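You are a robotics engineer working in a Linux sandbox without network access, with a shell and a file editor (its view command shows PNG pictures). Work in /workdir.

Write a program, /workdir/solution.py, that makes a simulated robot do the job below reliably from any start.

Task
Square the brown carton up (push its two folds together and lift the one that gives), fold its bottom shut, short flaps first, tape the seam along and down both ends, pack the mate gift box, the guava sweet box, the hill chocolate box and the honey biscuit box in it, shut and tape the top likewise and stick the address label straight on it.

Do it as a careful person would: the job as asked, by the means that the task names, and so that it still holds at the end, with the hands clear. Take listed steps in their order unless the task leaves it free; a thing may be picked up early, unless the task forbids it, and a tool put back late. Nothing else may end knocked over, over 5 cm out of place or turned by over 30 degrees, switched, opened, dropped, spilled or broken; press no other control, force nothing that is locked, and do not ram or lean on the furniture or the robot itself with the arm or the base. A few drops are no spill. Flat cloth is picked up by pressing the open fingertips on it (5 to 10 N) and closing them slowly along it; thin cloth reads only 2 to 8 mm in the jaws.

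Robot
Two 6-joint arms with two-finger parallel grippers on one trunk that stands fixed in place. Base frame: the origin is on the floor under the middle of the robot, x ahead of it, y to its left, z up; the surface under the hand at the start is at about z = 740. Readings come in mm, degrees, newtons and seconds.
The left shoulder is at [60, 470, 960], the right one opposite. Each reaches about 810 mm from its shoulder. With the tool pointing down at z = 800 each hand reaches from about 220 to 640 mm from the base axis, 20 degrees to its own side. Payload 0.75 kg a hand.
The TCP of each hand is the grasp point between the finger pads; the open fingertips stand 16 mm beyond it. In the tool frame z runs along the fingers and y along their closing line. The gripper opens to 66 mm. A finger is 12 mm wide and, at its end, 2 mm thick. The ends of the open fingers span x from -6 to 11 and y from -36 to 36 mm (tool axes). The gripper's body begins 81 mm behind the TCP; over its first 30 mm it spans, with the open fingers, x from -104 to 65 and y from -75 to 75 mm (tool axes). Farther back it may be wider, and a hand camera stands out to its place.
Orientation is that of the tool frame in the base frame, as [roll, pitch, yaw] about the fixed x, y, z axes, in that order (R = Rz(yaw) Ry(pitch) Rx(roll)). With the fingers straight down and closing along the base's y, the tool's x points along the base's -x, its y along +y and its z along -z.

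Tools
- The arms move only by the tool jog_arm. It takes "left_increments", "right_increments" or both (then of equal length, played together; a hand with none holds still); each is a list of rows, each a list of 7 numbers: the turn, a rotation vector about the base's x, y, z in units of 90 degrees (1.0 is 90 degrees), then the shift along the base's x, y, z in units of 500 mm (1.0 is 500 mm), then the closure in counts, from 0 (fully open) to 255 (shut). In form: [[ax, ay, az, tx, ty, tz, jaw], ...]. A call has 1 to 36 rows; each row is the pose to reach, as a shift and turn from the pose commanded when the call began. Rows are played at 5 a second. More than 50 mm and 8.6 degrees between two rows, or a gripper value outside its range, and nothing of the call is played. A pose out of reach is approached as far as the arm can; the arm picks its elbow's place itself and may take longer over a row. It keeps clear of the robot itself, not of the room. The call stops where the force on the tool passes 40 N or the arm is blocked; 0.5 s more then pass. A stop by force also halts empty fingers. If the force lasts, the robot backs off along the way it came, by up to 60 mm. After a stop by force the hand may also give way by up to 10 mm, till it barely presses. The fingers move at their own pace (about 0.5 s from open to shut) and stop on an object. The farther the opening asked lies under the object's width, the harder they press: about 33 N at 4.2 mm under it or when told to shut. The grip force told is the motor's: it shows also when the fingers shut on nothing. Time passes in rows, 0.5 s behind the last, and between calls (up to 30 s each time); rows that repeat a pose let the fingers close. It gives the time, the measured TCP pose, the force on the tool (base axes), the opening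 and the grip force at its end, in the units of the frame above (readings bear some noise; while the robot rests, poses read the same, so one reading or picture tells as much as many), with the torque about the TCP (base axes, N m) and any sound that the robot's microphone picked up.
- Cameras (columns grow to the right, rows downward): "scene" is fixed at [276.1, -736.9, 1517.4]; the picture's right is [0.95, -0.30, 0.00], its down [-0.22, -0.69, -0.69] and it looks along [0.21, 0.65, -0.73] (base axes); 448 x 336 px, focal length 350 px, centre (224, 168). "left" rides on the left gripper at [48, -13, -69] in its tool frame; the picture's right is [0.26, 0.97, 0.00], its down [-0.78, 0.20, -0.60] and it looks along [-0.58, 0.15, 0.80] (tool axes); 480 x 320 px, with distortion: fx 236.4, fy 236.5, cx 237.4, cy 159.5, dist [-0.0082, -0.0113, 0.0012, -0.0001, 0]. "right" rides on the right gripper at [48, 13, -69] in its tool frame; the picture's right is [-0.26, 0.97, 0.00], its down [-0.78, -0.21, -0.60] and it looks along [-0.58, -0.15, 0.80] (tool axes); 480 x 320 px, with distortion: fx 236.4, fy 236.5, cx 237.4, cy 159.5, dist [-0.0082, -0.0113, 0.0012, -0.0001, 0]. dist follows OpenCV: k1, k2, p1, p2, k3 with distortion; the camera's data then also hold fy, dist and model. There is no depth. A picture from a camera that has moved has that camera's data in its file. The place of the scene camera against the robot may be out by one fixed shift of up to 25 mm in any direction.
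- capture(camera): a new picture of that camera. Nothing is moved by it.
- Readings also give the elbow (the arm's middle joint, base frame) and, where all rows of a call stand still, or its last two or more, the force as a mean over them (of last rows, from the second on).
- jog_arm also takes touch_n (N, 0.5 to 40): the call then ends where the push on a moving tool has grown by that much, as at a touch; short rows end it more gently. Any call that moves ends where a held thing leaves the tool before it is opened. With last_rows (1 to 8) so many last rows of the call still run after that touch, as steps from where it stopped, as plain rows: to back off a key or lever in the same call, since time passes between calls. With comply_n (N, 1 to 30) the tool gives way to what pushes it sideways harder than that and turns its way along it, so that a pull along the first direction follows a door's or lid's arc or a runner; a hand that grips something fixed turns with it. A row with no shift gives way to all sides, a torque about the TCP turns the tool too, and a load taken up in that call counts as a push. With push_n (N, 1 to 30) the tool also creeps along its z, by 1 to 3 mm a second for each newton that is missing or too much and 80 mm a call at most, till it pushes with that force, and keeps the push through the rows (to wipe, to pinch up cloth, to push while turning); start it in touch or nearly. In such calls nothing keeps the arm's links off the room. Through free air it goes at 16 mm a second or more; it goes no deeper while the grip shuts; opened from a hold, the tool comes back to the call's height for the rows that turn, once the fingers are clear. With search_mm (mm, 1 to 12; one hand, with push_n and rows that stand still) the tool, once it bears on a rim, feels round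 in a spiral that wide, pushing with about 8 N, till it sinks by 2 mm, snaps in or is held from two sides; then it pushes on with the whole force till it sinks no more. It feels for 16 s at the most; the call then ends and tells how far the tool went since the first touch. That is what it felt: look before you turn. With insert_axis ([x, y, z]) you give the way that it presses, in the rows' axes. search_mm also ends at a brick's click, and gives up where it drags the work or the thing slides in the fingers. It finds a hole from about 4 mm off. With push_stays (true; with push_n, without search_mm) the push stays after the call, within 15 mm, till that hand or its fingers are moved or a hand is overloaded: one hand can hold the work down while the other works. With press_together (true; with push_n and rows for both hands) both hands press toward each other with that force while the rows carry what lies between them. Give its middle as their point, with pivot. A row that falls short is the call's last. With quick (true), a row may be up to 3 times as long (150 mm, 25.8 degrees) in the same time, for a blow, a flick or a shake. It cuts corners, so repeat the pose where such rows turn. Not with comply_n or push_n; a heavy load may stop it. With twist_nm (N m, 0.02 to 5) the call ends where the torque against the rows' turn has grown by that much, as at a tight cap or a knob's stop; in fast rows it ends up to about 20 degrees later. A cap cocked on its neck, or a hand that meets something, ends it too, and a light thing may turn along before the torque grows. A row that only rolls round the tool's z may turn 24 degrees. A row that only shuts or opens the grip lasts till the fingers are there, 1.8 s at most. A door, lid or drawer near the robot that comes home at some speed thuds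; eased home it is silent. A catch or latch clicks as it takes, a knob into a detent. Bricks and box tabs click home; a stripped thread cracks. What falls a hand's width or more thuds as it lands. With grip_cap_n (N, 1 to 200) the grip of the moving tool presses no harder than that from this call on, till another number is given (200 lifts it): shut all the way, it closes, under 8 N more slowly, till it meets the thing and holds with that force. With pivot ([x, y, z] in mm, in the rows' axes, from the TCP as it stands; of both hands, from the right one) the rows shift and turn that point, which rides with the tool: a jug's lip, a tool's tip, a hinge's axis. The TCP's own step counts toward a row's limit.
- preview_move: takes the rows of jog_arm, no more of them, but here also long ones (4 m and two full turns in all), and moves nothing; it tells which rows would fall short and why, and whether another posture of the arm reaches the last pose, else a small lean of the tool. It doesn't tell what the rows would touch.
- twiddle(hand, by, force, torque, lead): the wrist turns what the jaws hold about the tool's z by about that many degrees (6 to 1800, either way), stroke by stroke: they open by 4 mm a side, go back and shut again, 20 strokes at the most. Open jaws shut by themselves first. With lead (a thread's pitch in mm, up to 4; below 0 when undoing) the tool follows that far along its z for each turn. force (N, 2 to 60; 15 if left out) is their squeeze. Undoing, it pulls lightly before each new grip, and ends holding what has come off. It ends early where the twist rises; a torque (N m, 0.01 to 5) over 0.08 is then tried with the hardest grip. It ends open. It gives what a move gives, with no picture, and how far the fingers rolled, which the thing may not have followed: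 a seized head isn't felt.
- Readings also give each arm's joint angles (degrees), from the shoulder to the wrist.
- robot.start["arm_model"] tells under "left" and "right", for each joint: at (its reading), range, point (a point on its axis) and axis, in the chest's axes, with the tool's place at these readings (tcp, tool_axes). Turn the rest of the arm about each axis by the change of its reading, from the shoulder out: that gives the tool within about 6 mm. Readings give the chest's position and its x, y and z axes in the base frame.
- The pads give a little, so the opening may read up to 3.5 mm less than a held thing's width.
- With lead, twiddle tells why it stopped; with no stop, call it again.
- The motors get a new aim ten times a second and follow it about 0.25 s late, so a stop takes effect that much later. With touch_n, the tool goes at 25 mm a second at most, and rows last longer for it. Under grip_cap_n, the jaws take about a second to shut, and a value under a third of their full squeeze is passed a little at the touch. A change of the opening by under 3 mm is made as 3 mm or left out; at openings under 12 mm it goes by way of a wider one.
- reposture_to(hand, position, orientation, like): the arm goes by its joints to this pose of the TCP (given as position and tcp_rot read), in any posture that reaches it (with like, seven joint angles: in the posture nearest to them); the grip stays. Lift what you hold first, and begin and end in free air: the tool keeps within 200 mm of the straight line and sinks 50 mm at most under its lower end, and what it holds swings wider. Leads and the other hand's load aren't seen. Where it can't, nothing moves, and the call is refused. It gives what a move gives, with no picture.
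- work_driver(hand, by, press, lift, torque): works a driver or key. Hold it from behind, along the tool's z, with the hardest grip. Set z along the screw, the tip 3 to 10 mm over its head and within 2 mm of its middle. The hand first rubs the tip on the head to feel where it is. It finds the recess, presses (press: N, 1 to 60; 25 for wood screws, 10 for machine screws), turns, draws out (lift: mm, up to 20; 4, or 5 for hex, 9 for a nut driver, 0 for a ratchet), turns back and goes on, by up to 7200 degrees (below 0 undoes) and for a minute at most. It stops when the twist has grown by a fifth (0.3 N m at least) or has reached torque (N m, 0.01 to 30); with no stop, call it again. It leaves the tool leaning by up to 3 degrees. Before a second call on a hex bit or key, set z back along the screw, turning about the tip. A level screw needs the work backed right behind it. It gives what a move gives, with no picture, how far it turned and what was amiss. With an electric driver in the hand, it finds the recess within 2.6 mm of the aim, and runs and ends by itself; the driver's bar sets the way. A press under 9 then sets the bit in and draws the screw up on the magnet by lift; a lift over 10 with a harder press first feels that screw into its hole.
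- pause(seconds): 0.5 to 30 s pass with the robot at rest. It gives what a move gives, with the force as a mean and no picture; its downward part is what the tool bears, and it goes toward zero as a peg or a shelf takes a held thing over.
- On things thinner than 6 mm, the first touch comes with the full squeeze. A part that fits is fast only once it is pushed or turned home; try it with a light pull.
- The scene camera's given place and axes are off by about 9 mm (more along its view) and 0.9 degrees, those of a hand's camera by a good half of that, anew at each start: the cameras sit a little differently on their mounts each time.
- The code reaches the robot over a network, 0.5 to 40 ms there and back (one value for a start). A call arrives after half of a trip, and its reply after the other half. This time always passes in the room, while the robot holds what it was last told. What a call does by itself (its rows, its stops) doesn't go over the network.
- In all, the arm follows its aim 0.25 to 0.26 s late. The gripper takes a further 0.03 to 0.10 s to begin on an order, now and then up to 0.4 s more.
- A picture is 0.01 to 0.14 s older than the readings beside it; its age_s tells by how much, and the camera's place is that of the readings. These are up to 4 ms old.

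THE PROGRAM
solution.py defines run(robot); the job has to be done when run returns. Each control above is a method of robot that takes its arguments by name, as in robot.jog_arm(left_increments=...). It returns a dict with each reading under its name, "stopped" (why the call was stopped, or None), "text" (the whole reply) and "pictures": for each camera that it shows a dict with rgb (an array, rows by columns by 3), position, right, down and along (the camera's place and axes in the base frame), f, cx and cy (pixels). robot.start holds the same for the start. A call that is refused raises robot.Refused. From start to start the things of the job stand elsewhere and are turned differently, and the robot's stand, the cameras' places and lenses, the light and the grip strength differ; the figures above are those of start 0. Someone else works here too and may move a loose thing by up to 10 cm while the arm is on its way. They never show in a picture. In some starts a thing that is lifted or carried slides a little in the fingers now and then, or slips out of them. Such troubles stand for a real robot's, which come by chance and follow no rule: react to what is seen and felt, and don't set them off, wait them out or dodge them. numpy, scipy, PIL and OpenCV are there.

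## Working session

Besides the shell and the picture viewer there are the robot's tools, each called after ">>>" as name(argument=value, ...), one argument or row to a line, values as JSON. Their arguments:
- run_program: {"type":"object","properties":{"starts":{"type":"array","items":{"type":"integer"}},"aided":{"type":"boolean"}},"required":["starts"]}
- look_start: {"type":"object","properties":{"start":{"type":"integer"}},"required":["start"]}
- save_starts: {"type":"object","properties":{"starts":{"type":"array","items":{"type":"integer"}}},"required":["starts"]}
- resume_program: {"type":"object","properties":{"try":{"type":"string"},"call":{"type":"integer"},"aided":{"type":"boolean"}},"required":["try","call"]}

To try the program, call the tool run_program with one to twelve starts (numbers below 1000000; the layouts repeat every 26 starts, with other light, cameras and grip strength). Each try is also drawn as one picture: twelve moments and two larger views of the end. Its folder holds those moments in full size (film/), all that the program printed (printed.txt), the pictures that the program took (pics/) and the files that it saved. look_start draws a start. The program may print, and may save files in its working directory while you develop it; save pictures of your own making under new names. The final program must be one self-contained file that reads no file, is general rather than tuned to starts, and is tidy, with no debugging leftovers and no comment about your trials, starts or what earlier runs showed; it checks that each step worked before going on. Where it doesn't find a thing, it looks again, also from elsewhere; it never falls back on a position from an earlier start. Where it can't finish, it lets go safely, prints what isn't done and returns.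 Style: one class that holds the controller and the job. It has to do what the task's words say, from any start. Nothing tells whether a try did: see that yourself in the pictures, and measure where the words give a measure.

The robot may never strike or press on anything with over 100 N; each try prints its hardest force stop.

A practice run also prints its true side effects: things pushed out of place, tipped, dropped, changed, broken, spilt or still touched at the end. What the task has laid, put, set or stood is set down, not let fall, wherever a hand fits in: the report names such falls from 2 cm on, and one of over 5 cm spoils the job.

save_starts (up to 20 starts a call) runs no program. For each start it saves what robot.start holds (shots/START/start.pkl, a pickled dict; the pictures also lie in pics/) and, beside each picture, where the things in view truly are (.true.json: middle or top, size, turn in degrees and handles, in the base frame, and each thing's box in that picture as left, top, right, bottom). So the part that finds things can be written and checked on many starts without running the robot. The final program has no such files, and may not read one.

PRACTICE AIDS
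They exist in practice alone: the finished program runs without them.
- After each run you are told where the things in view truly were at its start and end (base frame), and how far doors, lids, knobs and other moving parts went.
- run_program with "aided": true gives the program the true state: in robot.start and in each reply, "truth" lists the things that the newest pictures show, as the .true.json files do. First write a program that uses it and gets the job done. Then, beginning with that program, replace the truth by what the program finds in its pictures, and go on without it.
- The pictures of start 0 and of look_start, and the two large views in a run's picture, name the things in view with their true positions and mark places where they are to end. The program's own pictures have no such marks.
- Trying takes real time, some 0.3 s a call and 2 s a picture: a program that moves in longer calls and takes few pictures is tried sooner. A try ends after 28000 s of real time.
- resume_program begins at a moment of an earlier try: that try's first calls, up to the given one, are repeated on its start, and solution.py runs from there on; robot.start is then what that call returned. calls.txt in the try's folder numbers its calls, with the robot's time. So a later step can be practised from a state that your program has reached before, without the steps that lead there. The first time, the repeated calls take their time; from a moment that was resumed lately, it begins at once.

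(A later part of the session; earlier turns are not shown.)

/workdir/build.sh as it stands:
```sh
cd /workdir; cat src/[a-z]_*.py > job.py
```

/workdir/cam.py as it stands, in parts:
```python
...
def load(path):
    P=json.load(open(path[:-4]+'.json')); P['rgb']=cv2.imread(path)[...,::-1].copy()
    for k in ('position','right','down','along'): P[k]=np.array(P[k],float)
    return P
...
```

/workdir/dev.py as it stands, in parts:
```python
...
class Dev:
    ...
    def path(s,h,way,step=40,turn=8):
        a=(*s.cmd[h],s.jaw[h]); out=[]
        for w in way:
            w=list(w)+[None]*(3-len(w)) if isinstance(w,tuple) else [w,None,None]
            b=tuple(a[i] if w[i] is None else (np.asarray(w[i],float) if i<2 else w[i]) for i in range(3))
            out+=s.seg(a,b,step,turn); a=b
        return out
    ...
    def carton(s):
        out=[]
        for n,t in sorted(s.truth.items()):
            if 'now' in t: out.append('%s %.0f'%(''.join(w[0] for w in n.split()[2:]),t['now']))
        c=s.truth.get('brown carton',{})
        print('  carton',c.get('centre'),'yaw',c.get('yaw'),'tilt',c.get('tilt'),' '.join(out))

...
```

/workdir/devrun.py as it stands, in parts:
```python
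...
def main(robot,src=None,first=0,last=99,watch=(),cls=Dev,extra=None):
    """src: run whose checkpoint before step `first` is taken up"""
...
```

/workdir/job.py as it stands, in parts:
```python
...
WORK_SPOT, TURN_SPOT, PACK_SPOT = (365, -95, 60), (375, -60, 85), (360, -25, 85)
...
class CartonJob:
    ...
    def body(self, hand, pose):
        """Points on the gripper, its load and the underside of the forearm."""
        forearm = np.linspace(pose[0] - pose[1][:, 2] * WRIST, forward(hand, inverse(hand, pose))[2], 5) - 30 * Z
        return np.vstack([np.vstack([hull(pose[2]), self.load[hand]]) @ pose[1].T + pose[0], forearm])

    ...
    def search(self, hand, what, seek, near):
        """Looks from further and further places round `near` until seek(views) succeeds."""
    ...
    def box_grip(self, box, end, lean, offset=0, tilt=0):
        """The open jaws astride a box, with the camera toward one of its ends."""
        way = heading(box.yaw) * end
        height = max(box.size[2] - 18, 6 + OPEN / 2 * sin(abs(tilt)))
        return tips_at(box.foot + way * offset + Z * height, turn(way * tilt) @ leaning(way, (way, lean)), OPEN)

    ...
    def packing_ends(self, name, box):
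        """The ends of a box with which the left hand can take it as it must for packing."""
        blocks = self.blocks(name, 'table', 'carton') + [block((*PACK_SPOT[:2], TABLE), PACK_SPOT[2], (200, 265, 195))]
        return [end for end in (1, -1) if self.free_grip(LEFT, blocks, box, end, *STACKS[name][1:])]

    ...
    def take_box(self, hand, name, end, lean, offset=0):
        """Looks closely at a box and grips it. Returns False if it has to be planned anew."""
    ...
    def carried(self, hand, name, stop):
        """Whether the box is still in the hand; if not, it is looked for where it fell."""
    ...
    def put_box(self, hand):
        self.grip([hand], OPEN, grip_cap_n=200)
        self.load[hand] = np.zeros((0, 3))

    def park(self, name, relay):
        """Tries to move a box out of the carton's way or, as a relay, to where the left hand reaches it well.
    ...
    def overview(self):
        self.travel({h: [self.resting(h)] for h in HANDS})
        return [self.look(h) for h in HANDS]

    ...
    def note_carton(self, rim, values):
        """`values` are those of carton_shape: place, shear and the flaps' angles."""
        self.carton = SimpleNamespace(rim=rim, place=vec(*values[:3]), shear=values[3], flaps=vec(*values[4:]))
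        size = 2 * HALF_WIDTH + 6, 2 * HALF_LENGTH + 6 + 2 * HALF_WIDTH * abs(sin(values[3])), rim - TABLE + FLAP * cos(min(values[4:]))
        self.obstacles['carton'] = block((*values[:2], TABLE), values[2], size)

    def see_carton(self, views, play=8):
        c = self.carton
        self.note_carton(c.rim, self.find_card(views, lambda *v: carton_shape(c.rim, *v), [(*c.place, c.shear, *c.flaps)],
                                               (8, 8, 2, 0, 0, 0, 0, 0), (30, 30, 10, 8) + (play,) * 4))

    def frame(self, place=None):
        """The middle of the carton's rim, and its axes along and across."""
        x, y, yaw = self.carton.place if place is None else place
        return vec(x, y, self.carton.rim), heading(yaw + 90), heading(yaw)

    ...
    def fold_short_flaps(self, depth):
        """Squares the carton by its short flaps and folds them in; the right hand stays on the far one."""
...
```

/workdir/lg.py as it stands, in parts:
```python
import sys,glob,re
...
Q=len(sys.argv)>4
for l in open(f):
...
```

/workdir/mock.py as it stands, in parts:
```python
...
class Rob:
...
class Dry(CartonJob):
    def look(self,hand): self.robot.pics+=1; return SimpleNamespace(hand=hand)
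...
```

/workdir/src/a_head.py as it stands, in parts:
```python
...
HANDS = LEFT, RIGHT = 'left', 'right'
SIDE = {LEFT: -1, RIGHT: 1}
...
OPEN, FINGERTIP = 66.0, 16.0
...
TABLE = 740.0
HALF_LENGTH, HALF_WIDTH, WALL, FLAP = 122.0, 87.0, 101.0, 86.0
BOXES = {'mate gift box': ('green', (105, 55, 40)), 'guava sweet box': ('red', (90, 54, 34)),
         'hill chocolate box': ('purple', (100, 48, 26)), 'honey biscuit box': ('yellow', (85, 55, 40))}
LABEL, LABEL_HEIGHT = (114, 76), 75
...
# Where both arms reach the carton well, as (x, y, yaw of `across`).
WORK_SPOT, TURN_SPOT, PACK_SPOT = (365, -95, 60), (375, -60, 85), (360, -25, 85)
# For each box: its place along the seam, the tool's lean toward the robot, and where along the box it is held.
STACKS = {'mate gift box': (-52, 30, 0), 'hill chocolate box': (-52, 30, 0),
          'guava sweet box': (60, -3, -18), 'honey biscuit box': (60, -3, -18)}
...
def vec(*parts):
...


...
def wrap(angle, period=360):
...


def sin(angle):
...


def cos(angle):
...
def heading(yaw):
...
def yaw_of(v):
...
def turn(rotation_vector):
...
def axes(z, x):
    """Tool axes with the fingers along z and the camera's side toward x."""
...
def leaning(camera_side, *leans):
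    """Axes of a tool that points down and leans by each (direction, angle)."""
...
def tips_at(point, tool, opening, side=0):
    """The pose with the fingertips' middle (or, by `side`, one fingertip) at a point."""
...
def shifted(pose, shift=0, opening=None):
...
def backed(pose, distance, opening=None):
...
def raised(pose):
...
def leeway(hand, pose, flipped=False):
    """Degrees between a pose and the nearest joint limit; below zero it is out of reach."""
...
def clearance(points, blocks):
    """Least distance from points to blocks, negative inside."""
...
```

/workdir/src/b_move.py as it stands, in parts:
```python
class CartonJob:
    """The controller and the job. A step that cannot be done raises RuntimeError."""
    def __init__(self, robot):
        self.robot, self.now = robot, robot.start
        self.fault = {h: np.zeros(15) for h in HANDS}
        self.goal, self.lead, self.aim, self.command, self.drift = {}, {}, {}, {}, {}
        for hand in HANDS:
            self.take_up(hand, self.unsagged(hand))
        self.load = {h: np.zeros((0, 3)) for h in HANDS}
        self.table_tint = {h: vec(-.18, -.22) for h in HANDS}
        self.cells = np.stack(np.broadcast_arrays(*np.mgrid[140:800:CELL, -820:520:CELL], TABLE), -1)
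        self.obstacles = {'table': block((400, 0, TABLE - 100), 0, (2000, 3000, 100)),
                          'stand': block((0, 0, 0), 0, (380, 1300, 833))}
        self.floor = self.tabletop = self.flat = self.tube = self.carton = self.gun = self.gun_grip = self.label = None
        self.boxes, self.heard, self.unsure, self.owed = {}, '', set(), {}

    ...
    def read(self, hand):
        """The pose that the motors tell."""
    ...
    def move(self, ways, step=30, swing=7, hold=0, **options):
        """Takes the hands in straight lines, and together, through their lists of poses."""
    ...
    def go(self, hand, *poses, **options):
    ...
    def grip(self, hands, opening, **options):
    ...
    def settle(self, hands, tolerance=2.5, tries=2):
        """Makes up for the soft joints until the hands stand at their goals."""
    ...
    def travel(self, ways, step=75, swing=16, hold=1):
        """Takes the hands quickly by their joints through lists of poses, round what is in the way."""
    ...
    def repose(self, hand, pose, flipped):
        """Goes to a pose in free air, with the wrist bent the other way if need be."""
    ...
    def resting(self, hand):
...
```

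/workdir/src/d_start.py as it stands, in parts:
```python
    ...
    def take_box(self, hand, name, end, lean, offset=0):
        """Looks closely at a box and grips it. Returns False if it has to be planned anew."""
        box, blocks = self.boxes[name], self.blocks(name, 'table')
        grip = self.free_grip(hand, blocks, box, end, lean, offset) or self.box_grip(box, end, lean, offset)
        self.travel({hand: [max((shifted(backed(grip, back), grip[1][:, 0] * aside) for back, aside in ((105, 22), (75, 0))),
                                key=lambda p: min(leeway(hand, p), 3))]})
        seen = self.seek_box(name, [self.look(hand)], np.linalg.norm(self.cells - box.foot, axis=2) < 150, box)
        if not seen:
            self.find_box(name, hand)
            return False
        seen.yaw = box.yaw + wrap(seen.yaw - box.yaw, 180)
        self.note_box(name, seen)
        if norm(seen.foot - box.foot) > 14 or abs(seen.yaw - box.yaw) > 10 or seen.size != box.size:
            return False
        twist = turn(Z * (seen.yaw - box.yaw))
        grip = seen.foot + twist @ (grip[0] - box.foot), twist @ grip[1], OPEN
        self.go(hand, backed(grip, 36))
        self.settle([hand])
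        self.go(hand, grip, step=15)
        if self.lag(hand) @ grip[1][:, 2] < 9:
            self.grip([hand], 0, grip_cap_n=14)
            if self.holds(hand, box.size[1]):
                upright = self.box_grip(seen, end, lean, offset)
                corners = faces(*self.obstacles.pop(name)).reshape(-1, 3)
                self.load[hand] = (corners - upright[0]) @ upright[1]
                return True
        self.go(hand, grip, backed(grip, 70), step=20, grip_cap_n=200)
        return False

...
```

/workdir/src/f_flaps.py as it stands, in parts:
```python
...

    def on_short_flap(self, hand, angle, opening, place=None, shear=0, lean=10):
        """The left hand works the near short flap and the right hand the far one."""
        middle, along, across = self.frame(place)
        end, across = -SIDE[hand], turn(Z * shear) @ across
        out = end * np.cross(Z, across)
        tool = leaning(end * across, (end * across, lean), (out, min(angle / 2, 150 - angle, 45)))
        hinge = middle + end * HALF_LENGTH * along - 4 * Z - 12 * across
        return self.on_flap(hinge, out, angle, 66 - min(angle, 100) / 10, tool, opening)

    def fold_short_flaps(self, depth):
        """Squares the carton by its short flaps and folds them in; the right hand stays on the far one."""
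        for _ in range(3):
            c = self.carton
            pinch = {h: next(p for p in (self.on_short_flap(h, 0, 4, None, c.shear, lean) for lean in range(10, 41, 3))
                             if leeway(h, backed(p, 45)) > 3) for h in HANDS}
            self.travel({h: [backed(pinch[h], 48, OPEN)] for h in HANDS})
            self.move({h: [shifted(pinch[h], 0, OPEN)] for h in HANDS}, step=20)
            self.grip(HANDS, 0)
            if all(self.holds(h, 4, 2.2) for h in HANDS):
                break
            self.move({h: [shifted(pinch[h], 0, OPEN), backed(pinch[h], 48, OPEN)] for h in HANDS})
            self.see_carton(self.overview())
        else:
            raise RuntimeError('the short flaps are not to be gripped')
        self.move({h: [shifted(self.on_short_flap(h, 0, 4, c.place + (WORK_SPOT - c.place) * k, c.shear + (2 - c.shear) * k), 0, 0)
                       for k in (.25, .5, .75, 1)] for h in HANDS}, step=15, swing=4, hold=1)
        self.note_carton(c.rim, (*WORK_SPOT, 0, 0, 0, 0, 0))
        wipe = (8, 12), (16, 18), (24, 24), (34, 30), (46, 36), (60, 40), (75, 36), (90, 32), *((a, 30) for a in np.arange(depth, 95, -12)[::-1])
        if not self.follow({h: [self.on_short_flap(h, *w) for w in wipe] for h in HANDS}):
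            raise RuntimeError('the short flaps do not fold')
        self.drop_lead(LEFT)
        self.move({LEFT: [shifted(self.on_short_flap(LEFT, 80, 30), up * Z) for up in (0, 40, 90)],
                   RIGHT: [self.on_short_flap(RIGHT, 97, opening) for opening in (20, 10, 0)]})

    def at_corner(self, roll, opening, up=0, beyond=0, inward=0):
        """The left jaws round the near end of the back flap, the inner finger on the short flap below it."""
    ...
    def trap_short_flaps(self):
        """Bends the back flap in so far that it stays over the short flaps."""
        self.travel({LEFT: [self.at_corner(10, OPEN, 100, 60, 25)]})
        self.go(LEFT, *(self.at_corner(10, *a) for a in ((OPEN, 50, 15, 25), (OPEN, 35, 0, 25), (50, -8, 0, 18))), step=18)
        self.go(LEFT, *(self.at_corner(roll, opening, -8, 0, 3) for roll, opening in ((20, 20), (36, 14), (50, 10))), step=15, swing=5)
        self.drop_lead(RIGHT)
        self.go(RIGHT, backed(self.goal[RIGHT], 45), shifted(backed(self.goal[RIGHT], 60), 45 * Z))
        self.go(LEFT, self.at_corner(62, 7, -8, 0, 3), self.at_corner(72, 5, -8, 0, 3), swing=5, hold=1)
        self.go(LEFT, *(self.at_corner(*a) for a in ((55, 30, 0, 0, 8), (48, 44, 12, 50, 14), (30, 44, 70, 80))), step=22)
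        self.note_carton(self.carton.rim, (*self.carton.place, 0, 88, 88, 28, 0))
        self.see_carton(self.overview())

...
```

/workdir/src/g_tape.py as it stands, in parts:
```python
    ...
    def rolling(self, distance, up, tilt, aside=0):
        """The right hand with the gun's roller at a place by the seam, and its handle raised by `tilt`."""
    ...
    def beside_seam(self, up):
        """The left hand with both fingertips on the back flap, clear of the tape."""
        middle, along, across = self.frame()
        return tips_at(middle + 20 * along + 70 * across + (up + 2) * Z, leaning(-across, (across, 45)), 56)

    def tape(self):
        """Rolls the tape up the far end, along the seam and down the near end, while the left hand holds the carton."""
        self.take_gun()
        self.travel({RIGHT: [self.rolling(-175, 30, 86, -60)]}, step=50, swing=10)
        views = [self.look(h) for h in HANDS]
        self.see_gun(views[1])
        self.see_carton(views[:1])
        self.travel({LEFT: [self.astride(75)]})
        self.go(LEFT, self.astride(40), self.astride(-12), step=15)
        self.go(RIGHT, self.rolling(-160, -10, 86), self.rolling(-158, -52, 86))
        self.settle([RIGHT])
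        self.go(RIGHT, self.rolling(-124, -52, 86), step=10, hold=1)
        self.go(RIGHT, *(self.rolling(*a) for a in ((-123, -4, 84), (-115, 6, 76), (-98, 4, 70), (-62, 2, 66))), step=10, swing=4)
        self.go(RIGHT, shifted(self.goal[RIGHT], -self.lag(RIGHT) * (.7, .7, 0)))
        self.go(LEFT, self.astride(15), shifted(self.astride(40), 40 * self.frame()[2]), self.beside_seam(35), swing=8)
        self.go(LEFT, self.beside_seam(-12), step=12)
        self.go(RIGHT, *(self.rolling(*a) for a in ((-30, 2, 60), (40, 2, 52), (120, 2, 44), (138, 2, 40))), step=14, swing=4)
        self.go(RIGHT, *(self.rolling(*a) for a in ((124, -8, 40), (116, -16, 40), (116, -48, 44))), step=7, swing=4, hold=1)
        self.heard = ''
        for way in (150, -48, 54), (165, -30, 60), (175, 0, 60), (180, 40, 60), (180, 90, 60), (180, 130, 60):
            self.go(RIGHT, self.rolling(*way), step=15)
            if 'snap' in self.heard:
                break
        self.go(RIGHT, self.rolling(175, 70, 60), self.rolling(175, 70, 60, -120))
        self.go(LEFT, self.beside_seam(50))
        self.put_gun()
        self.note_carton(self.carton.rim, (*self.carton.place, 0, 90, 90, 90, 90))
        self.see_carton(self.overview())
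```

```bash
cd /workdir; sed -i 's/WORK_SPOT, TURN_SPOT, PACK_SPOT = (365, -95, 60)/WORK_SPOT, TURN_SPOT, PACK_SPOT = (372, -90, 67)/' src/a_head.py
python3 - <<'E'
p='/workdir/src/g_tape.py'; s=open(p).read()
s=s.replace("((124, -8, 40), (116, -16, 40), (116, -48, 44))","((124, -8, 40), (116, -16, 40), (116, -44, 43))")
s=s.replace("(150, -48, 54), (165, -30, 60), (175, 0, 60), (180, 40, 60), (180, 90, 60), (180, 130, 60)","(146, -40, 54), (160, -15, 58), (170, 15, 58), (170, 55, 58), (170, 100, 58)")
s=s.replace("self.rolling(175, 70, 60), self.rolling(175, 70, 60, -120)","self.rolling(170, 70, 58), self.rolling(170, 70, 58, -120)")
open(p,'w').write(s)
E
cat > src/h_pack.py <<'E'

    # Turning the carton over and packing it

    def at_walls(self, *way):
        """Both hands' fingertips against the long walls, through (place, height, roll, lean, gap)."""
        ways = {h: [] for h in HANDS}
        for hand, ((x, y, yaw), z, roll, lean, gap) in itertools.product(HANDS, way):
            out, up = -SIDE[hand] * heading(yaw), turn(heading(yaw) * roll) @ Z
            ways[hand].append(tips_at(vec(x, y, z) + (HALF_WIDTH + 2 + gap) * out, axes(-out * cos(lean) - up * sin(lean), up), OPEN))
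        return ways

    def turn_over(self):
        """Squeezes the carton between both hands and rolls it onto its taped bottom."""
        place = self.carton.place
        self.travel(self.at_walls((place, 905, 0, 32, 60)))
        self.move(self.at_walls((place, 852, 0, 32, 22)), step=20)
        self.settle(HANDS, tries=1)
        self.move(self.at_walls((place, 856, 0, 32, -15)), step=10, hold=1)
        self.move(self.at_walls((place, 900, 0, 24, -15), (TURN_SPOT, 955, 0, 12, -15),
                                *((TURN_SPOT, 955, roll, 0, -15) for roll in (-45, -90, -135)), (TURN_SPOT, 955, -180, -12, -15),
                                (PACK_SPOT, 870, -180, -30, -15)), step=18, swing=7)
        self.move(self.at_walls((PACK_SPOT, 816, -180, -34, -15)), step=10, hold=1)
        self.move(self.at_walls((PACK_SPOT, 820, -180, -34, 30), (PACK_SPOT, 900, -180, -34, 70)), step=18)
        self.note_carton(TABLE + WALL + 3, (*PACK_SPOT, 0, 0, 0, 0, 0))
        self.see_carton(self.overview())

    def in_carton(self, name, end, height, tilt=0):
        """The left hand with a box whose underside is at a height over its stack's place."""
        middle, along, _ = self.frame()
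        distance, lean, offset = STACKS[name]
        box = SimpleNamespace(foot=vec(*(middle + distance * along)[:2], height), yaw=yaw_of(along), size=self.boxes[name].size)
        position, tool, _ = self.box_grip(box, 1, lean, offset)
        return position, turn(along * tilt) @ tool, 0

    def pack_box(self, name):
        """Tries to set a box on its stack in the carton; returns whether it lies there."""
        ends = self.packing_ends(name, self.boxes[name])
        if not ends:
            if not self.park(name, False):
                raise RuntimeError(f'the {name} is out of reach')
            return False
        end = min(ends, key=lambda e: abs(wrap(yaw_of(heading(self.boxes[name].yaw) * e) - 175)))
        if not self.take_box(LEFT, name, end, *STACKS[name][1:]):
            return False
        height = TABLE + 7 + sum(self.boxes[n].size[2] for n in self.packed if STACKS[n] == STACKS[name])
        over = self.carton.rim + FLAP + 20
        tilt = next((a for a in (0, 6, 12) if leeway(LEFT, self.in_carton(name, 1, over, a)) > 4), 18)
        if not self.carried(LEFT, name, self.travel({LEFT: [raised(self.goal[LEFT]), self.in_carton(name, 1, over, tilt)]}, step=55, swing=14)):
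            return False
        self.go(LEFT, self.in_carton(name, 1, over - 70, tilt / 2), self.in_carton(name, 1, over - 110), step=22)
        self.settle([LEFT])
        self.go(LEFT, self.in_carton(name, 1, height - 3), step=14, hold=1)
        self.put_box(LEFT)
        self.go(LEFT, *(shifted(self.in_carton(name, 1, z, a), 0, OPEN) for z, a in ((over - 110, 0), (over - 70, tilt / 2), (over, tilt))))
        return True

    def pack(self):
        for name in BOXES:
            if not any(self.pack_box(name) for _ in range(6)):
                raise RuntimeError(f'the {name} is not to be packed')
            self.packed.append(name)
        self.see_carton(self.overview())
E
cat > src/i_label.py <<'E'

    # The label

    def at_label(self, middle, yaw, slant, opening, back=0):
        """The left jaws on the free end of a level label, which they come at from the side by `slant`."""
        way = heading(yaw - slant)
        point = middle - 45 * heading(yaw) + 18 * heading(yaw + 90) - back * way
        return tips_at(point, axes(way * cos(20) - Z * sin(20), np.cross(way, Z)), opening)

    def on_top(self, distance, up, opening):
        """The right fingertips on the label."""
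        middle, along, across = self.frame()
        return tips_at(middle + distance * along + 38 * across + (up + 2) * Z, leaning(-Z, (-across, 29)), opening)

    def take_label(self):
        """Peels the label off its feeder; returns the slant at which it is held."""
        near = vec(600, 100, TABLE) if self.label is None else vec(*self.label[:2], TABLE)
        self.search(LEFT, 'label', self.seek_label, near)
        middle, yaw = vec(*self.label[:2], TABLE + LABEL_HEIGHT), self.label[2]
        slant = next((a for a in (55, 62, 70, 78) if leeway(LEFT, self.at_label(middle, yaw, a, 0), True) > 6), 55)
        self.repose(LEFT, self.at_label(middle + 60 * Z, yaw, slant, 32, 70), True)
        self.go(LEFT, self.at_label(middle, yaw, slant, 32, 45))
        self.settle([LEFT], 1.5)
        self.go(LEFT, self.at_label(middle, yaw, slant, 32), step=12)
        self.settle([LEFT], 1.5, 1)
        self.grip([LEFT], 0)
        self.go(LEFT, *(self.at_label(middle - back * heading(yaw) + up * Z, yaw, slant, 0)
                        for back, up in ((10, 20), (20, 50), (40, 90), (80, 160))), step=10)
        return slant

    def stick_label(self):
        slant = self.take_label()
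        middle, along, across = self.frame()

        def over(distance, up, opening=0, back=0):
            return self.at_label(middle + distance * along + 40 * across + (up + 2) * Z, yaw_of(-along), slant, opening, back)

        self.go(LEFT, over(-12, 130), over(-12, 95))
        self.settle([LEFT], 1.5)
        self.look(RIGHT)
        self.go(LEFT, over(-10, 45), over(0, 12), step=8)
        self.travel({RIGHT: [self.on_top(-24, 90, 4)]})
        self.go(RIGHT, self.on_top(-24, 20, 4), self.on_top(-24, -5, 4), step=12)
        self.go(RIGHT, self.on_top(-24, -5, 60), hold=2)
        self.go(LEFT, over(0, 12, 14), over(0, 12, 14, 40), step=7)
        self.go(LEFT, over(0, 70, 14, 110))
        self.go(RIGHT, self.on_top(-24, 15, 60), self.on_top(0, 15, 4), self.on_top(22, 15, 4), self.on_top(22, -5, 4), step=12, hold=1)
        self.go(RIGHT, self.on_top(22, -5, 60), hold=2)
        self.go(RIGHT, self.on_top(22, 80, 60))
        self.repose(LEFT, self.resting(LEFT), False)
        self.overview()
E
cat > src/z_tail.py <<'E'

    # The whole job

    def steps(self):
        def shut(side):
            return [(f'fold the short {side} flaps', lambda: self.fold_short_flaps(102)), (f'trap the short {side} flaps', self.trap_short_flaps),
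                    (f'fold the long {side} flaps', self.fold_long_flaps), (f'tape the {side}', self.tape)]

        return [('find the things', self.survey), ('make room', self.make_room), ('place', self.place_flat),
                ('square the carton up', self.square_up), ('stand it up', self.stand_up), *shut('bottom'),
                ('turn it over', self.turn_over), ('pack the boxes', self.pack), *shut('top'), ('stick the label on', self.stick_label)]

    def run(self):
        for name, step in self.steps():
            step()


def run(robot):
    CartonJob(robot).run()
E
sed -i "s/self.boxes, self.heard, self.unsure, self.owed = {}, '', set(), {}/self.boxes, self.packed, self.heard, self.unsure, self.owed = {}, [], '', set(), {}/" src/b_move.py
sh build.sh; python3 mock.py 0 13 | cut -c1-330
```

```text
start 0
    [(270, 315, 75, True), (326, 167, 131, True), (375, 255, 120, True), (497, 194, -89, True)]
    flat [395.  -5. -90.] 0
   fold_short_flaps:1130 left reach 0 [ 253.  -51. 1013.] [ 67.  40.  39.   8.  94. -60.]
   trap_short_flaps:1155 right reach -23 [ 474. -158. 1023.] [ 24.  59.  11.  47. 126. -17.]
   trap_short_flaps:1159>overview:911>travel:471 right reach -4 [ 462. -203. 1091.] [ 20.  39.  33.  42. 119. -23.]
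   tape:1251>take_gun:1210 right gun -4 [ 414. -615.  811.]
   tape:1251>take_gun:1212 right gun -27 [ 415. -616.  783.]
   tape:1251>take_gun:1214 right gun -25 [ 418. -618.  771.]
   tape:1251>take_gun:1215 right gun -27 [ 417. -617.  788.]
   tape:1263 left reach -2 [349. -16. 993.] [ 58.  17.  91.   5.  30. 175.]
   tape:1263 left jump -281 [  61.   17.   90.   -8.   31. -166.] [ 58.  17.  91.   5.  30. 175.]
   tape:1274>put_gun:1228 right table -40 [ 418. -618.  771.]
   tape:1274>put_gun:1229 right table -40 [ 418. -618.  771.]
   trap_short_flaps:1156 left stand -6 [310.  16. 855.]
   t 417 calls 229 pics 50 findthi 8+0; makeroo 20+0; placepla 8+1; squareup 26+1; standup 19+0; foldfla 15+0; trapfla 14+0; foldfla 16+0; tapebot 61+1; turnove 20+0; packbox 66+1; foldfla 15+0; trapfla 14+0; foldfla 16+0; tapetop 61+1; stickon 39+0
start 13
    [(600, 270, 105, True), (309, 264, -138, True), (495, 210, 60, True), (434, 314, -30, True)]
    flat [367.  55. -90.] 44
   square_up:1016>pinch_folds:993 right gun -10 [ 373. -353.  764.]
   square_up:1016>pinch_folds:998 right gun -7 [ 372. -352.  781.]
   fold_short_flaps:1130 left reach -1 [ 253.  -52. 1014.] [ 67.  40.  38.   8.  95. -59.]
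   trap_short_flaps:1155 right reach -23 [ 474. -158. 1020.] [ 24.  59.  11.  47. 126. -17.]
   trap_short_flaps:1159>overview:911>travel:471 right reach -3 [ 462. -203. 1088.] [ 20.  39.  35.  41. 119. -24.]
   tape:1251>take_gun:1210 right gun -8 [ 413. -516.  807.]
   tape:1251>take_gun:1212 right gun -28 [ 419. -518.  768.]
   tape:1251>take_gun:1214 right gun -28 [ 419. -518.  768.]
   tape:1251>take_gun:1215 right gun -26 [ 417. -518.  783.]
   tape:1263 left reach -2 [350. -17. 995.] [ 58.  17.  90.   5.  30. 176.]
   tape:1263 left jump -281 [  61.   17.   90.   -8.   31. -166.] [ 58.  17.  90.   5.  30. 176.]
   tape:1274>put_gun:1228 right table -43 [ 419. -518.  768.]
   tape:1274>put_gun:1229 right table -43 [ 419. -518.  768.]
   pack:1335>pack_box:1319>take_box:833>travel:471 left carton -17 [458. 141. 846.]
   trap_short_flaps:1156 left stand -5 [311.  15. 857.]
   t 412 calls 229 pics 50 findthi 8+0; makeroo 21+1; placepla 8+1; squareup 27+1; standup 19+0; foldfla 15+0; trapfla 14+0; foldfla 16+0; tapebot 61+1; turnove 20+0; packbox 59+1; foldfla 15+0; trapfla 14+0; foldfla 16+0; tapetop 61+1; stickon 39+0
```

```bash
cd /workdir; python3 - <<'E'
p='src/f_flaps.py'; s=open(p).read()
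s=s.replace("def on_short_flap(self, hand, angle, opening, place=None, shear=0, lean=10):","def on_short_flap(self, hand, angle, opening, place=None, shear=0, lean=17):")
s=s.replace("tool = leaning(end * across, (end * across, lean), (out","tool = leaning(end * across, (end * across, lean - min(angle, 84) / 12), (out")
s=s.replace("for lean in range(10, 41, 3))","for lean in range(17, 42, 3))")
s=s.replace("self.go(RIGHT, backed(self.goal[RIGHT], 45), shifted(backed(self.goal[RIGHT], 60), 45 * Z))","self.go(RIGHT, self.on_short_flap(RIGHT, 70, 0), shifted(self.on_short_flap(RIGHT, 35, 0), 40 * Z - 30 * self.frame()[2]))")
open(p,'w').write(s)
p='src/g_tape.py'; s=open(p).read()
s=s.replace("leaning(-across, (across, 45)), 56)","leaning(across, (across, 45)), 56)")
open(p,'w').write(s)
p='src/d_start.py'; s=open(p).read()
s=s.replace("""        self.travel({hand: [max((shifted(backed(grip, back), grip[1][:, 0] * aside) for back, aside in ((105, 22), (75, 0))),
                                key=lambda p: min(leeway(hand, p), 3))]})
""","""        stations = [shifted(backed(grip, back), grip[1][:, 0] * aside + up * Z) for back, aside, up in ((105, 22, 0), (75, 0, 0), (40, 0, 45))]
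        self.travel({hand: [max(stations, key=lambda p: min(leeway(hand, p), clearance(self.body(hand, p), blocks) - 5, 3))]})
""")
open(p,'w').write(s)
E
sh build.sh; python3 mock.py 13 | grep -v 'gun' | cut -c1-230
cat > /tmp/t.py <<'E'
import sys; sys.path.insert(0,'/workdir')
from mock import *
r=Rob(0); j=Dry(r); j.note_carton(844,(*WORK_SPOT,0,0,0,0,0))
for a in ((50,10,-8,0,3),(62,7,-8,0,3),(72,5,-8,0,3),(55,30,0,0,8),(48,44,12,50,14),(30,44,70,80)):
    p=j.at_corner(*a); P=j.body(LEFT,p); m,f,h=j.obstacles['stand']; g=(np.abs(P-m)-h).max(1); k=g.argmin(); print(a,g[k].round(),P[k],(P[k]-p[0])@p[1])
E
python3 /tmp/t.py
```

```text
start 13
    [(600, 270, 105, True), (309, 264, -138, True), (495, 210, 60, True), (434, 314, -30, True)]
    flat [367.  55. -90.] 44
   trap_short_flaps:1156 left stand -5 [311.  15. 857.]
   t 411 calls 229 pics 50 findthi 8+0; makeroo 21+1; placepla 8+1; squareup 27+1; standup 19+0; foldfla 15+0; trapfla 14+0; foldfla 16+0; tapebot 62+1; turnove 20+1; packbox 59+1; foldfla 15+0; trapfla 14+0; foldfla 16+0; tapetop
(50, 10, -8, 0, 3) 8.0 [184.  -4. 841.] [  22.  -75. -105.]
(62, 7, -8, 0, 3) -5.0 [185.  -1. 826.] [  22.  -75. -105.]
(72, 5, -8, 0, 3) -4.0 [186.   3. 814.] [  22.  -75. -105.]
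(55, 30, 0, 0, 8) 17.0 [207.  -0. 839.] [ 22. -75. -81.]
(48, 44, 12, 50, 14) 7.0 [184.  32. 840.] [ 30. -58. -59.]
(30, 44, 70, 80) 56.0 [229.  54. 889.] [ 11. -31.   1.]
```

```bash
cd /workdir; python3 - <<'E'
p='src/f_flaps.py'; s=open(p).read()
s=s.replace("def fold_short_flaps(self, depth):","def fold_short_flaps(self, spot):").replace("c.place + (WORK_SPOT - c.place) * k","c.place + (spot - c.place) * k").replace("(*WORK_SPOT, 0, 0, 0, 0, 0)","(*spot, 0, 0, 0, 0, 0)")
s=s.replace("(90, 32), *((a, 30) for a in np.arange(depth, 95, -12)[::-1])","(90, 32), (102, 30)")
open(p,'w').write(s)
p='src/a_head.py'; s=open(p).read()
s=s.replace("WORK_SPOT, TURN_SPOT, PACK_SPOT = (372, -90, 67), (375, -60, 85), (360, -25, 85)","BOTTOM_SPOT, TURN_SPOT, PACK_SPOT, TOP_SPOT = (372, -90, 67), (375, -60, 85), (360, -25, 85), (392, -90, 67)")
open(p,'w').write(s)
p='src/e_open.py'; s=open(p).read().replace('WORK_SPOT','BOTTOM_SPOT'); open(p,'w').write(s)
p='src/z_tail.py'; s=open(p).read()
s=s.replace("def shut(side):","def shut(side, spot):").replace("fold_short_flaps(102)","fold_short_flaps(spot)").replace("shut('bottom')","shut('bottom', BOTTOM_SPOT)").replace("shut('top')","shut('top', TOP_SPOT)")
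open(p,'w').write(s)
E
sh build.sh; python3 mock.py 0 | grep -v 'gun' | cut -c1-230
cat > solution.py <<'E'
import sys; sys.path.insert(0,'/workdir')
from devrun import *
def run(robot): main(robot,src=75,first=3,last=10,watch=(r'square_up:\d+>swing_wall',r'(trap_short|long)_flaps:\d+$',r'tape:\d+$',r'turn_over:\d+$'))
E
```

```text
start 0
    [(270, 315, 75, True), (326, 167, 131, True), (375, 255, 120, True), (497, 194, -89, True)]
    flat [395.  -5. -90.] 0
   t 415 calls 229 pics 50 findthi 8+0; makeroo 20+0; placepla 8+1; squareup 26+1; standup 19+0; foldfla 15+0; trapfla 14+0; foldfla 16+0; tapebot 61+1; turnove 20+1; packbox 66+1; foldfla 15+0; trapfla 14+0; foldfla 16+0; tapetop
```

>>> resume_program(
  try="075_start0",
  call=39,
  aided=true,
)

```text
start 0: the program ran to its end; ended at 55 s after 10 calls; force stops 0; side effects: parcel right is still touched; picture: runs/076_start0/film.png
truly, at the start (base frame, mm): brown carton middle [420.0, -165.0, 742.0], turned -90.0 degrees; mate gift box middle [330.0, 25.0, 760.0], turned 0.0 degrees; brown carton inside top [375.0, -165.0, 828.0], turned -90.0 degrees; guava sweet box middle [326.0, 167.0, 757.0], turned 131.0 degrees; hill chocolate box middle [481.0, 93.0, 753.0], turned -162.0 degrees; honey biscuit box middle [497.0, 194.0, 760.0], turned -89.0 degrees; address label middle [590.0, 80.0, 815.0], turned -90.0 degrees; brown carton left bottom flap middle [330.0, -130.0, 749.0], turned to 0.0 degrees (shut 90.0, open 0.0); brown carton front bottom flap middle [326.0, -165.0, 742.0], turned to 0.0 degrees (shut 90.0, open 0.0); brown carton left wall middle [420.0, -130.0, 749.0], turned to 2.0 degrees (shut 90.0, open 0.0); label feeder middle [616.0, 80.0, 777.0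], turned -90.0 degrees; brown carton back bottom flap middle [326.0, -335.0, 752.0], turned to 0.0 degrees (shut 90.0, open 0.0); brown carton left top flap middle [510.0, -130.0, 749.0], turned to 0.0 degrees (shut 90.0, open 0.0); brown carton front top flap middle [514.0, -165.0, 742.0], turned to 0.0 degrees (shut 90.0, open 0.0); brown carton back wall middle [420.0, -335.0, 752.0], turned to 178.0 degrees (shut 90.0, open 0.0); brown carton right bottom flap middle [330.0, -370.0, 745.0], turned to -0.0 degrees (shut 90.0, open 0.0)
truly, at the end (base frame, mm): brown carton middle [397.0, -75.0, 742.0], turned -91.0 degrees; mate gift box middle [621.0, 207.0, 760.0], turned -180.0 degrees; brown carton inside top [352.0, -74.0, 829.0], turned -91.0 degrees; guava sweet box middle [407.0, 126.0, 757.0], turned 132.0 degrees; hill chocolate box middle [376.0, 255.0, 753.0], turned -60.0 degrees; honey biscuit box middle [497.0, 194.0, 760.0], turned -89.0 degrees; address label middle [590.0, 80.0, 815.0], turned -90.0 degrees; brown carton left wall middle [397.0, -40.0, 749.0], turned to 2.0 degrees (shut 90.0, open 0.0); brown carton right wall middle [394.0, -280.0, 745.0], turned to 2.0 degrees (shut 90.0, open 0.0); brown carton left top flap middle [487.0, -41.0, 749.0], turned to 0.0 degrees (shut 90.0, open 0.0); brown carton back wall middle [394.0, -245.0, 752.0], turned to 178.0 degrees (shut 90.0, open 0.0); brown carton left bottom flap middle [307.0, -39.0, 749.0], turned to 0.0 degrees (shut 90.0, open 0.0); brown carton right top flap middle [484.0, -281.0, 745.0], turned to 0.0 degrees (shut 90.0, open 0.0); brown carton right bottom flap middle [304.0, -279.0, 745.0], turned to 0.0 degrees (shut 90.0, open 0.0); brown carton front top flap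 middle [490.0, -76.0, 742.0], turned to 0.0 degrees (shut 90.0, open 0.0); brown carton back top flap middle [488.0, -246.0, 752.0], turned to 0.0 degrees (shut 90.0, open 0.0)
truly, parts that move: brown carton left bottom flap turns from 90 (shut) to 0 (open) degrees: 0 at the start, 0 to 0 on the way, 0 at the end; brown carton front bottom flap turns from 90 (shut) to 0 (open) degrees: 0 at the start, 0 to 0 on the way, 0 at the end; brown carton left wall turns from 90 (shut) to 0 (open) degrees: 2 at the start, 2 to 2 on the way, 2 at the end; brown carton back bottom flap turns from 90 (shut) to 0 (open) degrees: 0 at the start, 0 to 0 on the way, 0 at the end; brown carton left top flap turns from 90 (shut) to 0 (open) degrees: 0 at the start, 0 to 0 on the way, 0 at the end; brown carton front top flap turns from 90 (shut) to 0 (open) degrees: 0 at the start, 0 to 0 on the way, 0 at the end; brown carton back wall turns from 90 (shut) to 0 (open) degrees: 178 at the start, 178 to 178 on the way, 178 at the end; brown carton right bottom flap turns from 90 (shut) to 0 (open) degrees: -0 at the start, -0 to -0 on the way, 0 at the end
== step 3 square the carton up: call 39, sim 46, wall 0
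FAILED at call 49 Traceback (most recent call last):
  File "/workdir/devrun.py", line 60, in main
    check(k); say('== step %d %s: call %d, sim %.0f, wall %.0f'%(k,steps[k][0],link.n,j.now['time_s'],time.time()-t0)); steps[k][1]()
                                                                                                                        ~~~~~~~~~~~^^
  File "/workdir/job.py", line 1016, in square_up
    fold = self.pinch_folds()
  File "/workdir/job.py", line 1004, in pinch_folds
    raise RuntimeError('the folds are not to be felt')
RuntimeError: the folds are not to be felt
```

```bash
cd /workdir; python3 lg.py 076 | cut -c1-200; python3 lg.py 075 39 75 | grep -v "^ T"| cut -c1-200
```

```text
== step 3 square the carton up: call 39 sim 46 wall 0
#40 t48 pinch_folds:987>travel r7 | l [399 6 812] lag [2 -1 3] F [-1 0 2] w 0 | r [395 -407 832] lag [1 2 2] F [1 0 2] w 66.0
 T bbf 0 btf 0 bw 178 fbf 0 ftf 0 lbf 0 ltf 0 lw 2 rbf 0 rw 2
#41 look left pinch_folds:989
#42 look right pinch_folds:989
 fit see_flat:927>find_card:921 [392 -7 -91] -> [403 -9 -91] sd [2 1 0] agree 0.88
#43 t50 square_up:1016>pinch_folds:993 r6 | l [408 -5 752] lag [-4 8 -18] F [-8 9 23] w 0 | r [398 -408 761] lag [1 2 -8] F [-14 -4 31] w 64.0
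 T front [397 -131 742] -91 0 bbf 0 btf 0 bw 178 ftf 0 lbf 0 ltf 0 lw 2 rbf 0 rtf 0 rw 2
#44 t51 square_up:1016>pinch_folds:998 r1 | l [402 1 750] lag [1 3 -2] F [5 -6 -2] w 0 | r [398 -408 765] lag [0 2 2] F [3 -1 -5] w 66.0
 T front [397 -131 742] -91 0 bbf 0 btf 0 bw 178 ftf 0 lbf 0 ltf 0 lw 2 rbf 0 rtf 0 rw 2
#45 t52 pinch_folds:999>settle r1 | r [399 -404 768] lag [0 -1 -1] F [5 -2 -4] w 66.0
 T front [397 -131 742] -91 0 bbf 0 btf 0 bw 178 ftf 0 lbf 0 ltf 0 lw 2 rbf 0 rtf 0 rw 2
#46 t53 square_up:1016>pinch_folds:1001 r4 | r [399 -365 767] lag [0 -1 0] F [4 -2 -4] w 66.0
 T front [396 -101 742] -91 0 bbf 0 btf 0 bw 178 ftf 0 lbf 0 ltf 0 lw 2 rbf 0 rtf 0 rw 2
#47 t54 square_up:1016>pinch_folds:1001 r1 | r [399 -355 768] lag [0 -1 0] F [4 -2 -4] w 66.0
 T front [396 -91 742] -91 0 btf 0 bw 178 fbf 0 ftf 0 lbf 0 ltf 0 lw 2 rbf 0 rtf 0 rw 2
#48 t54 square_up:1016>pinch_folds:1001 r1 | r [399 -347 768] lag [0 -1 0] F [4 -1 -5] w 66.0
 T front [397 -83 742] -91 0 bw 178 fbf 0 ftf 0 lbf 0 ltf 0 lw 2 rbf 0 rtf 0 rw 2
#49 t55 square_up:1016>pinch_folds:1001 r1 | r [399 -339 768] lag [0 -1 -1] F [1 -2 -2] w 66.0
 T front [397 -75 742] -91 0 bw 178 fbf 0 ftf 0 lbf 0 ltf 0 lw 2 rbf 0 rtf 0 rw 2
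FAILED at call 49 Traceback (most recent call last):
 File "/workdir/devrun.py" line 60 in main
 check(k); say('== step %d %s: call %d sim %.0f wall %.0f'%(ksteps[k][0]link.nj.now['time_s']time.time()-t0)); steps[k][1]()
 ~~~~~~~~~~~^^
 File "/workdir/job.py" line 1016 in square_up
 fold = self.pinch_folds()
 File "/workdir/job.py" line 1004 in pinch_folds
 raise RuntimeError('the folds are not to be felt')
RuntimeError: the folds are not to be felt

#39 look right overview:898
 fit see_flat:913>find_card:907 [395 -7 -90] -> [400 -7 -91] sd [1 0 0] agree 0.99
== step 3 square the carton up: call 39 sim 46 wall 27
#40 t48 pinch_folds:968>travel r7 | l [399 -24 831] lag [2 0 2] F [-5 6 2] w 66 | r [396 -406 832] lag [1 2 2] F [1 0 2] w 66.0
#41 look left pinch_folds:970
#42 look right pinch_folds:970
 fit see_flat:913>find_card:907 [400 -7 -93] -> [402 -9 -91] sd [1 0 0] agree 0.77
#43 t50 square_up:997>pinch_folds:974 r6 | l [403 -28 761] lag [-1 2 -10] F [-11 14 18] w 66 | r [396 -408 761] lag [2 2 -10] F [-18 -3 35] w 63.7
#44 t51 square_up:997>pinch_folds:979 r1 | l [403 -29 762] lag [-2 2 -6] F [5 -4 2] w 66 | r [396 -408 765] lag [2 2 2] F [2 -1 -4] w 66.0
#45 t52 pinch_folds:980>settle r1 | r [398 -406 768] lag [0 0 0] F [4 -1 -3] w 66.0
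#46 t53 square_up:997>pinch_folds:982 r4 | r [404 -385 767] lag [-6 16 0] F [4 -12 -1] w 66.0
#47 t56 square_up:1003>swing_wall:990 r11 | r [413 -378 823] lag [-8 23 1] F [-2 -13 -3] w 66.0
 P48 front [403 -118 758] -89 8 btf 0 bw 178 ftf 0 lbf 0 ltf 0 lw 2 rbf 0 rtf 0 rw 2
#49 t58 square_up:1004 r5 | l [422 5 751] lag [-19 -8 -14] F [6 2 10] w 4.8
 P50 front [413 -114 761] -92 8 bbf -0 btf 0 bw 178 lbf 0 ltf 0 lw 2 rbf 0 rtf -0 rw 2
#51 t60 square_up:1005>swing_wall:990 r12 | r [407 -236 918] lag [-1 -2 -1] F [-5 -3 -1] w 66.0
 P52 front [415 -108 742] -92 0 bbf 0 btf 0 bw 178 fbf 0 ftf 0 lbf 0 ltf 0 lw 2 rw 2
#53 t62 square_up:1007>swing_wall:990 r7 | r [407 -191 902] lag [-1 -1 -1] F [-1 -2 2] w 66.0
 P54 front [415 -108 742] -92 0 bbf 0 btf 0 bw 178 fbf 0 ftf 0 lbf 0 ltf 0 lw 2 rw 2
#55 t64 square_up:1008 r7 | l [405 148 923] lag [-2 -1 4] F [6 -4 -2] w 0.0
 P56 front [415 -108 742] -92 0 bbf 0 btf 0 bw 178 fbf 0 ftf 0 lbf 0 ltf 0 lw 2 rbf 0 rw 2
#57 t67 square_up:1009>swing_wall:990 r11 | r [408 -83 858] lag [-1 -2 -1] F [-5 -5 0] w 66.0
 P58 front [415 -108 742] -92 0 bbf 0 btf 0 bw 178 fbf 0 ftf 0 lbf 0 ltf 0 lw 2 rw 2
#59 t71 square_up:1010>swing_wall:990 r18 | r [407 -315 995] lag [-2 0 0] F [0 0 -4] w 66.0
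 P60 front [415 -108 742] -92 0 bbf 0 btf 0 bw 178 lbf 0 lw 2 rbf 0 rtf -0 rw 2
#61 t73 overview:897>travel r5 | l [334 192 1114] lag [-1 -1 3] F [1 0 -4] w 66 | r [335 -339 1110] lag [-1 1 2] F [0 1 -2] w 66.0
#62 look left overview:898
#63 look right overview:898
 fit see_tube:916>find_card:907 [360 -4 -95 38] -> [394 15 -92 19] sd [2 1 0 1] agree 0.48
#64 t74 find_card:904>travel r3 | l [312 228 1185] lag [0 -1 2] F [-1 -1 -4] w 66 | r [313 -373 1180] lag [0 0 1] F [-1 0 -4] w 66.0
#65 look left find_card:905
#66 look right find_card:905
 fit see_tube:916>find_card:907 [352 -12 -89 34] -> [398 14 -91 16] sd [3 1 1 2] agree 0.53
#67 t75 find_card:904>travel r2 | l [297 253 1235] lag [0 -1 3] F [-4 2 -6] w 66 | r [298 -399 1230] lag [0 1 1] F [-4 0 -6] w 66.0
#68 look left find_card:905
#69 look right find_card:905
 fit see_tube:916>find_card:907 [424 12 -95 10] -> [420 21 -91 2] sd [1 1 0 1] agree 0.84
#70 t78 place_flat:950>travel r9 | l [417 -24 821] lag [1 0 1] F [-7 10 0] w 0 | r [411 -299 822] lag [1 0 0] F [1 0 2] w 0.0
#71 look left place_flat:952
#72 look right place_flat:952
 fit see_flat:913>find_card:907 [420 13 -91] -> [425 10 -92] sd [2 1 1] agree 0.84
#73 t80 square_up:996>place_flat:955 r5 | l [427 -36 756] lag [-3 2 -12] F [-8 14 12] w 0 | r [415 -309 754] lag [-2 0 -10] F [-8 -3 29] w 0.0
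#74 t81 square_up:996>place_flat:957 r5 | l [402 -57 752] lag [-8 -4 -4] F [-6 13 5] w 0 | r [404 -330 756] lag [-10 -6 -9] F [6 4 8] w 0.0
#75 t82 square_up:996>place_flat:959 r2 | l [402 -57 800] lag [0 0 3] F [0 -2 -3] w 0 | r [403 -331 804] lag [1 1 2] F [0 0 -4] w 0.0
```

```bash
cd /workdir; cat > /tmp/t.py <<'E'
import pickle,glob,sys
last={}
for r in sys.argv[1:]:
  print('run',r)
  for f in sorted(glob.glob('/workdir/runs/%s/v*.pkl'%r)):
    d=pickle.load(open(f,'rb'))
    for k,t in d['truth'].items():
        if 'box' in k or 'gun' in k or 'feeder' in k:
            c=t['centre']
            if k not in last or max(abs(a-b) for a,b in zip(c,last[k]))>3: print(f[-8:-4],k,c,t['yaw'])
            last[k]=c
E
python3 /tmp/t.py 074_start0 075_start0; python3 lg.py 074 9 30 | grep -v "^ T"| cut -c1-170
```

```text
run 074_start0
v002 mate gift box [330.0, 25.0, 760.0] 0.0
v002 guava sweet box [326.0, 167.0, 757.0] 131.0
v002 hill chocolate box [481.0, 93.0, 753.0] -162.0
v002 honey biscuit box [497.0, 194.0, 760.0] -89.0
v005 red tape gun [444.0, -606.0, 769.0] 10.0
v008 label feeder [616.0, 80.0, 777.0] -90.0
v023 guava sweet box [402.0, 132.0, 757.0] 132.0
v023 hill chocolate box [376.0, 255.0, 753.0] -60.0
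v032 mate gift box [621.0, 207.0, 760.0] -180.0
run 075_start0
v062 guava sweet box [397.0, 134.0, 757.0] 131.0
v140 guava sweet box [391.0, 141.0, 757.0] 130.0
#9 look right survey:649
#10 t8 survey:647>travel r9 | l [369 324 1037] lag [-1 0 2] F [5 -2 2] w 66 | r [401 -552 1036] lag [-1 1 0] F [7 -2 2] w 66.0
#11 look left survey:649
#12 look right survey:649
 fit survey:650>study:658 [424 -43 -90] -> [418 -42 -90] sd [3 3 0] agree 0.95
 fit study:664>seek_box:694 [328 28 740 0] -> [327 27 739 0] sd [0 0 1 1] agree 0.86
 fit study:664>seek_box:694 [324 172 740 130] -> [322 171 741 131] sd [0 0 1 1] agree 0.92
 fit study:664>seek_box:694 [476 100 740 20] -> [479 98 739 19] sd [1 0 1 1] agree 0.74
 fit study:664>seek_box:694 [472 104 740 30] -> [480 96 738 18] sd [1 1 1 1] agree 0.63
 fit study:664>seek_box:694 [492 200 740 90] -> [495 198 740 91] sd [1 1 1 1] agree 0.94
 fit survey:650>study:672 [418 -42 -90 327 27 0 322 171 131 479 98 19 495 198 91] -> [421 -44 -90 330 27 0 325 169 131 481 96 19 497 196 91] sd [3 3 0 2 3 1 3 3 1 3 3 1 3
 fit study:676>seek_label:711 [592 84 0] -> [591 84 0] sd [1 0 1] agree 0.68
 fit study:677>seek_gun:729 [455 -600 12] -> [446 -607 10] sd [0 0 0] agree 0.85
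 fit study:677>seek_gun:729 [281 -672 192] -> [270 -674 190] sd [1 1 1] agree 0.71
== step 1 make room: call 12 sim 8 wall 37
#13 t14 take_box:813>travel r11 | l [480 95 822] lag [1 1 1] F [-9 7 1] w 66.0
#14 look left take_box:815
 fit take_box:815>seek_box:694 [481 96 740 19] -> [481 96 740 18] sd [1 0 1 0] agree 0.95
#15 t15 park:868>take_box:825 r2 | l [480 95 784] lag [0 1 0] F [1 -1 3] w 66.0
#16 t16 park:868>take_box:827 r3 | l [479 96 746] lag [2 0 2] F [0 1 3] w 66.0
#17 t18 park:868>take_box:829 r1 | l [478 96 744] lag [3 0 4] F [-1 1 2] w 47.6
#18 t20 park:869>travel r10 | l [374 255 805] lag [0 0 3] F [5 -4 -4] w 47.6
#19 t22 make_room:883><genexpr>:883>park:870 r4 | l [374 256 745] lag [1 -1 1] F [1 0 1] w 47.6
#20 t22 park:871>put_box:849 r1 | l [374 256 744] lag [1 -1 2] F [0 -1 2] w 65.7
#21 t24 make_room:883><genexpr>:883>park:872 r3 | l [376 256 806] lag [-1 -1 2] F [-1 0 -4] w 65.7
#22 t26 take_box:813>travel r9 | l [348 25 833] lag [1 1 2] F [-7 9 0] w 65.7
#23 look left take_box:815
 fit take_box:815>seek_box:694 [330 27 740 0] -> [333 27 742 0] sd [1 0 0 0] agree 0.97
#24 t27 park:868>take_box:825 r2 | l [343 27 796] lag [-1 0 0] F [1 -1 2] w 65.7
#25 t28 park:868>take_box:827 r3 | l [334 28 761] lag [-1 -1 1] F [1 0 3] w 65.7
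#26 t30 park:868>take_box:829 r1 | l [333 28 760] lag [0 -1 2] F [-1 2 2] w 54.2
#27 t34 park:869>travel r18 | l [608 211 818] lag [1 0 3] F [-7 4 0] w 54.2
#28 t35 make_room:883><genexpr>:883>park:870 r4 | l [615 209 760] lag [0 1 0] F [-6 2 2] w 54.2
#29 t36 park:871>put_box:849 r1 | l [616 210 759] lag [0 0 1] F [-8 4 2] w 66.0
#30 t37 make_room:883><genexpr>:883>park:872 r3 | l [599 211 818] lag [0 -1 2] F [10 -6 -2] w 66.0
== step 2 place: call 30 sim 37 wall 143
```

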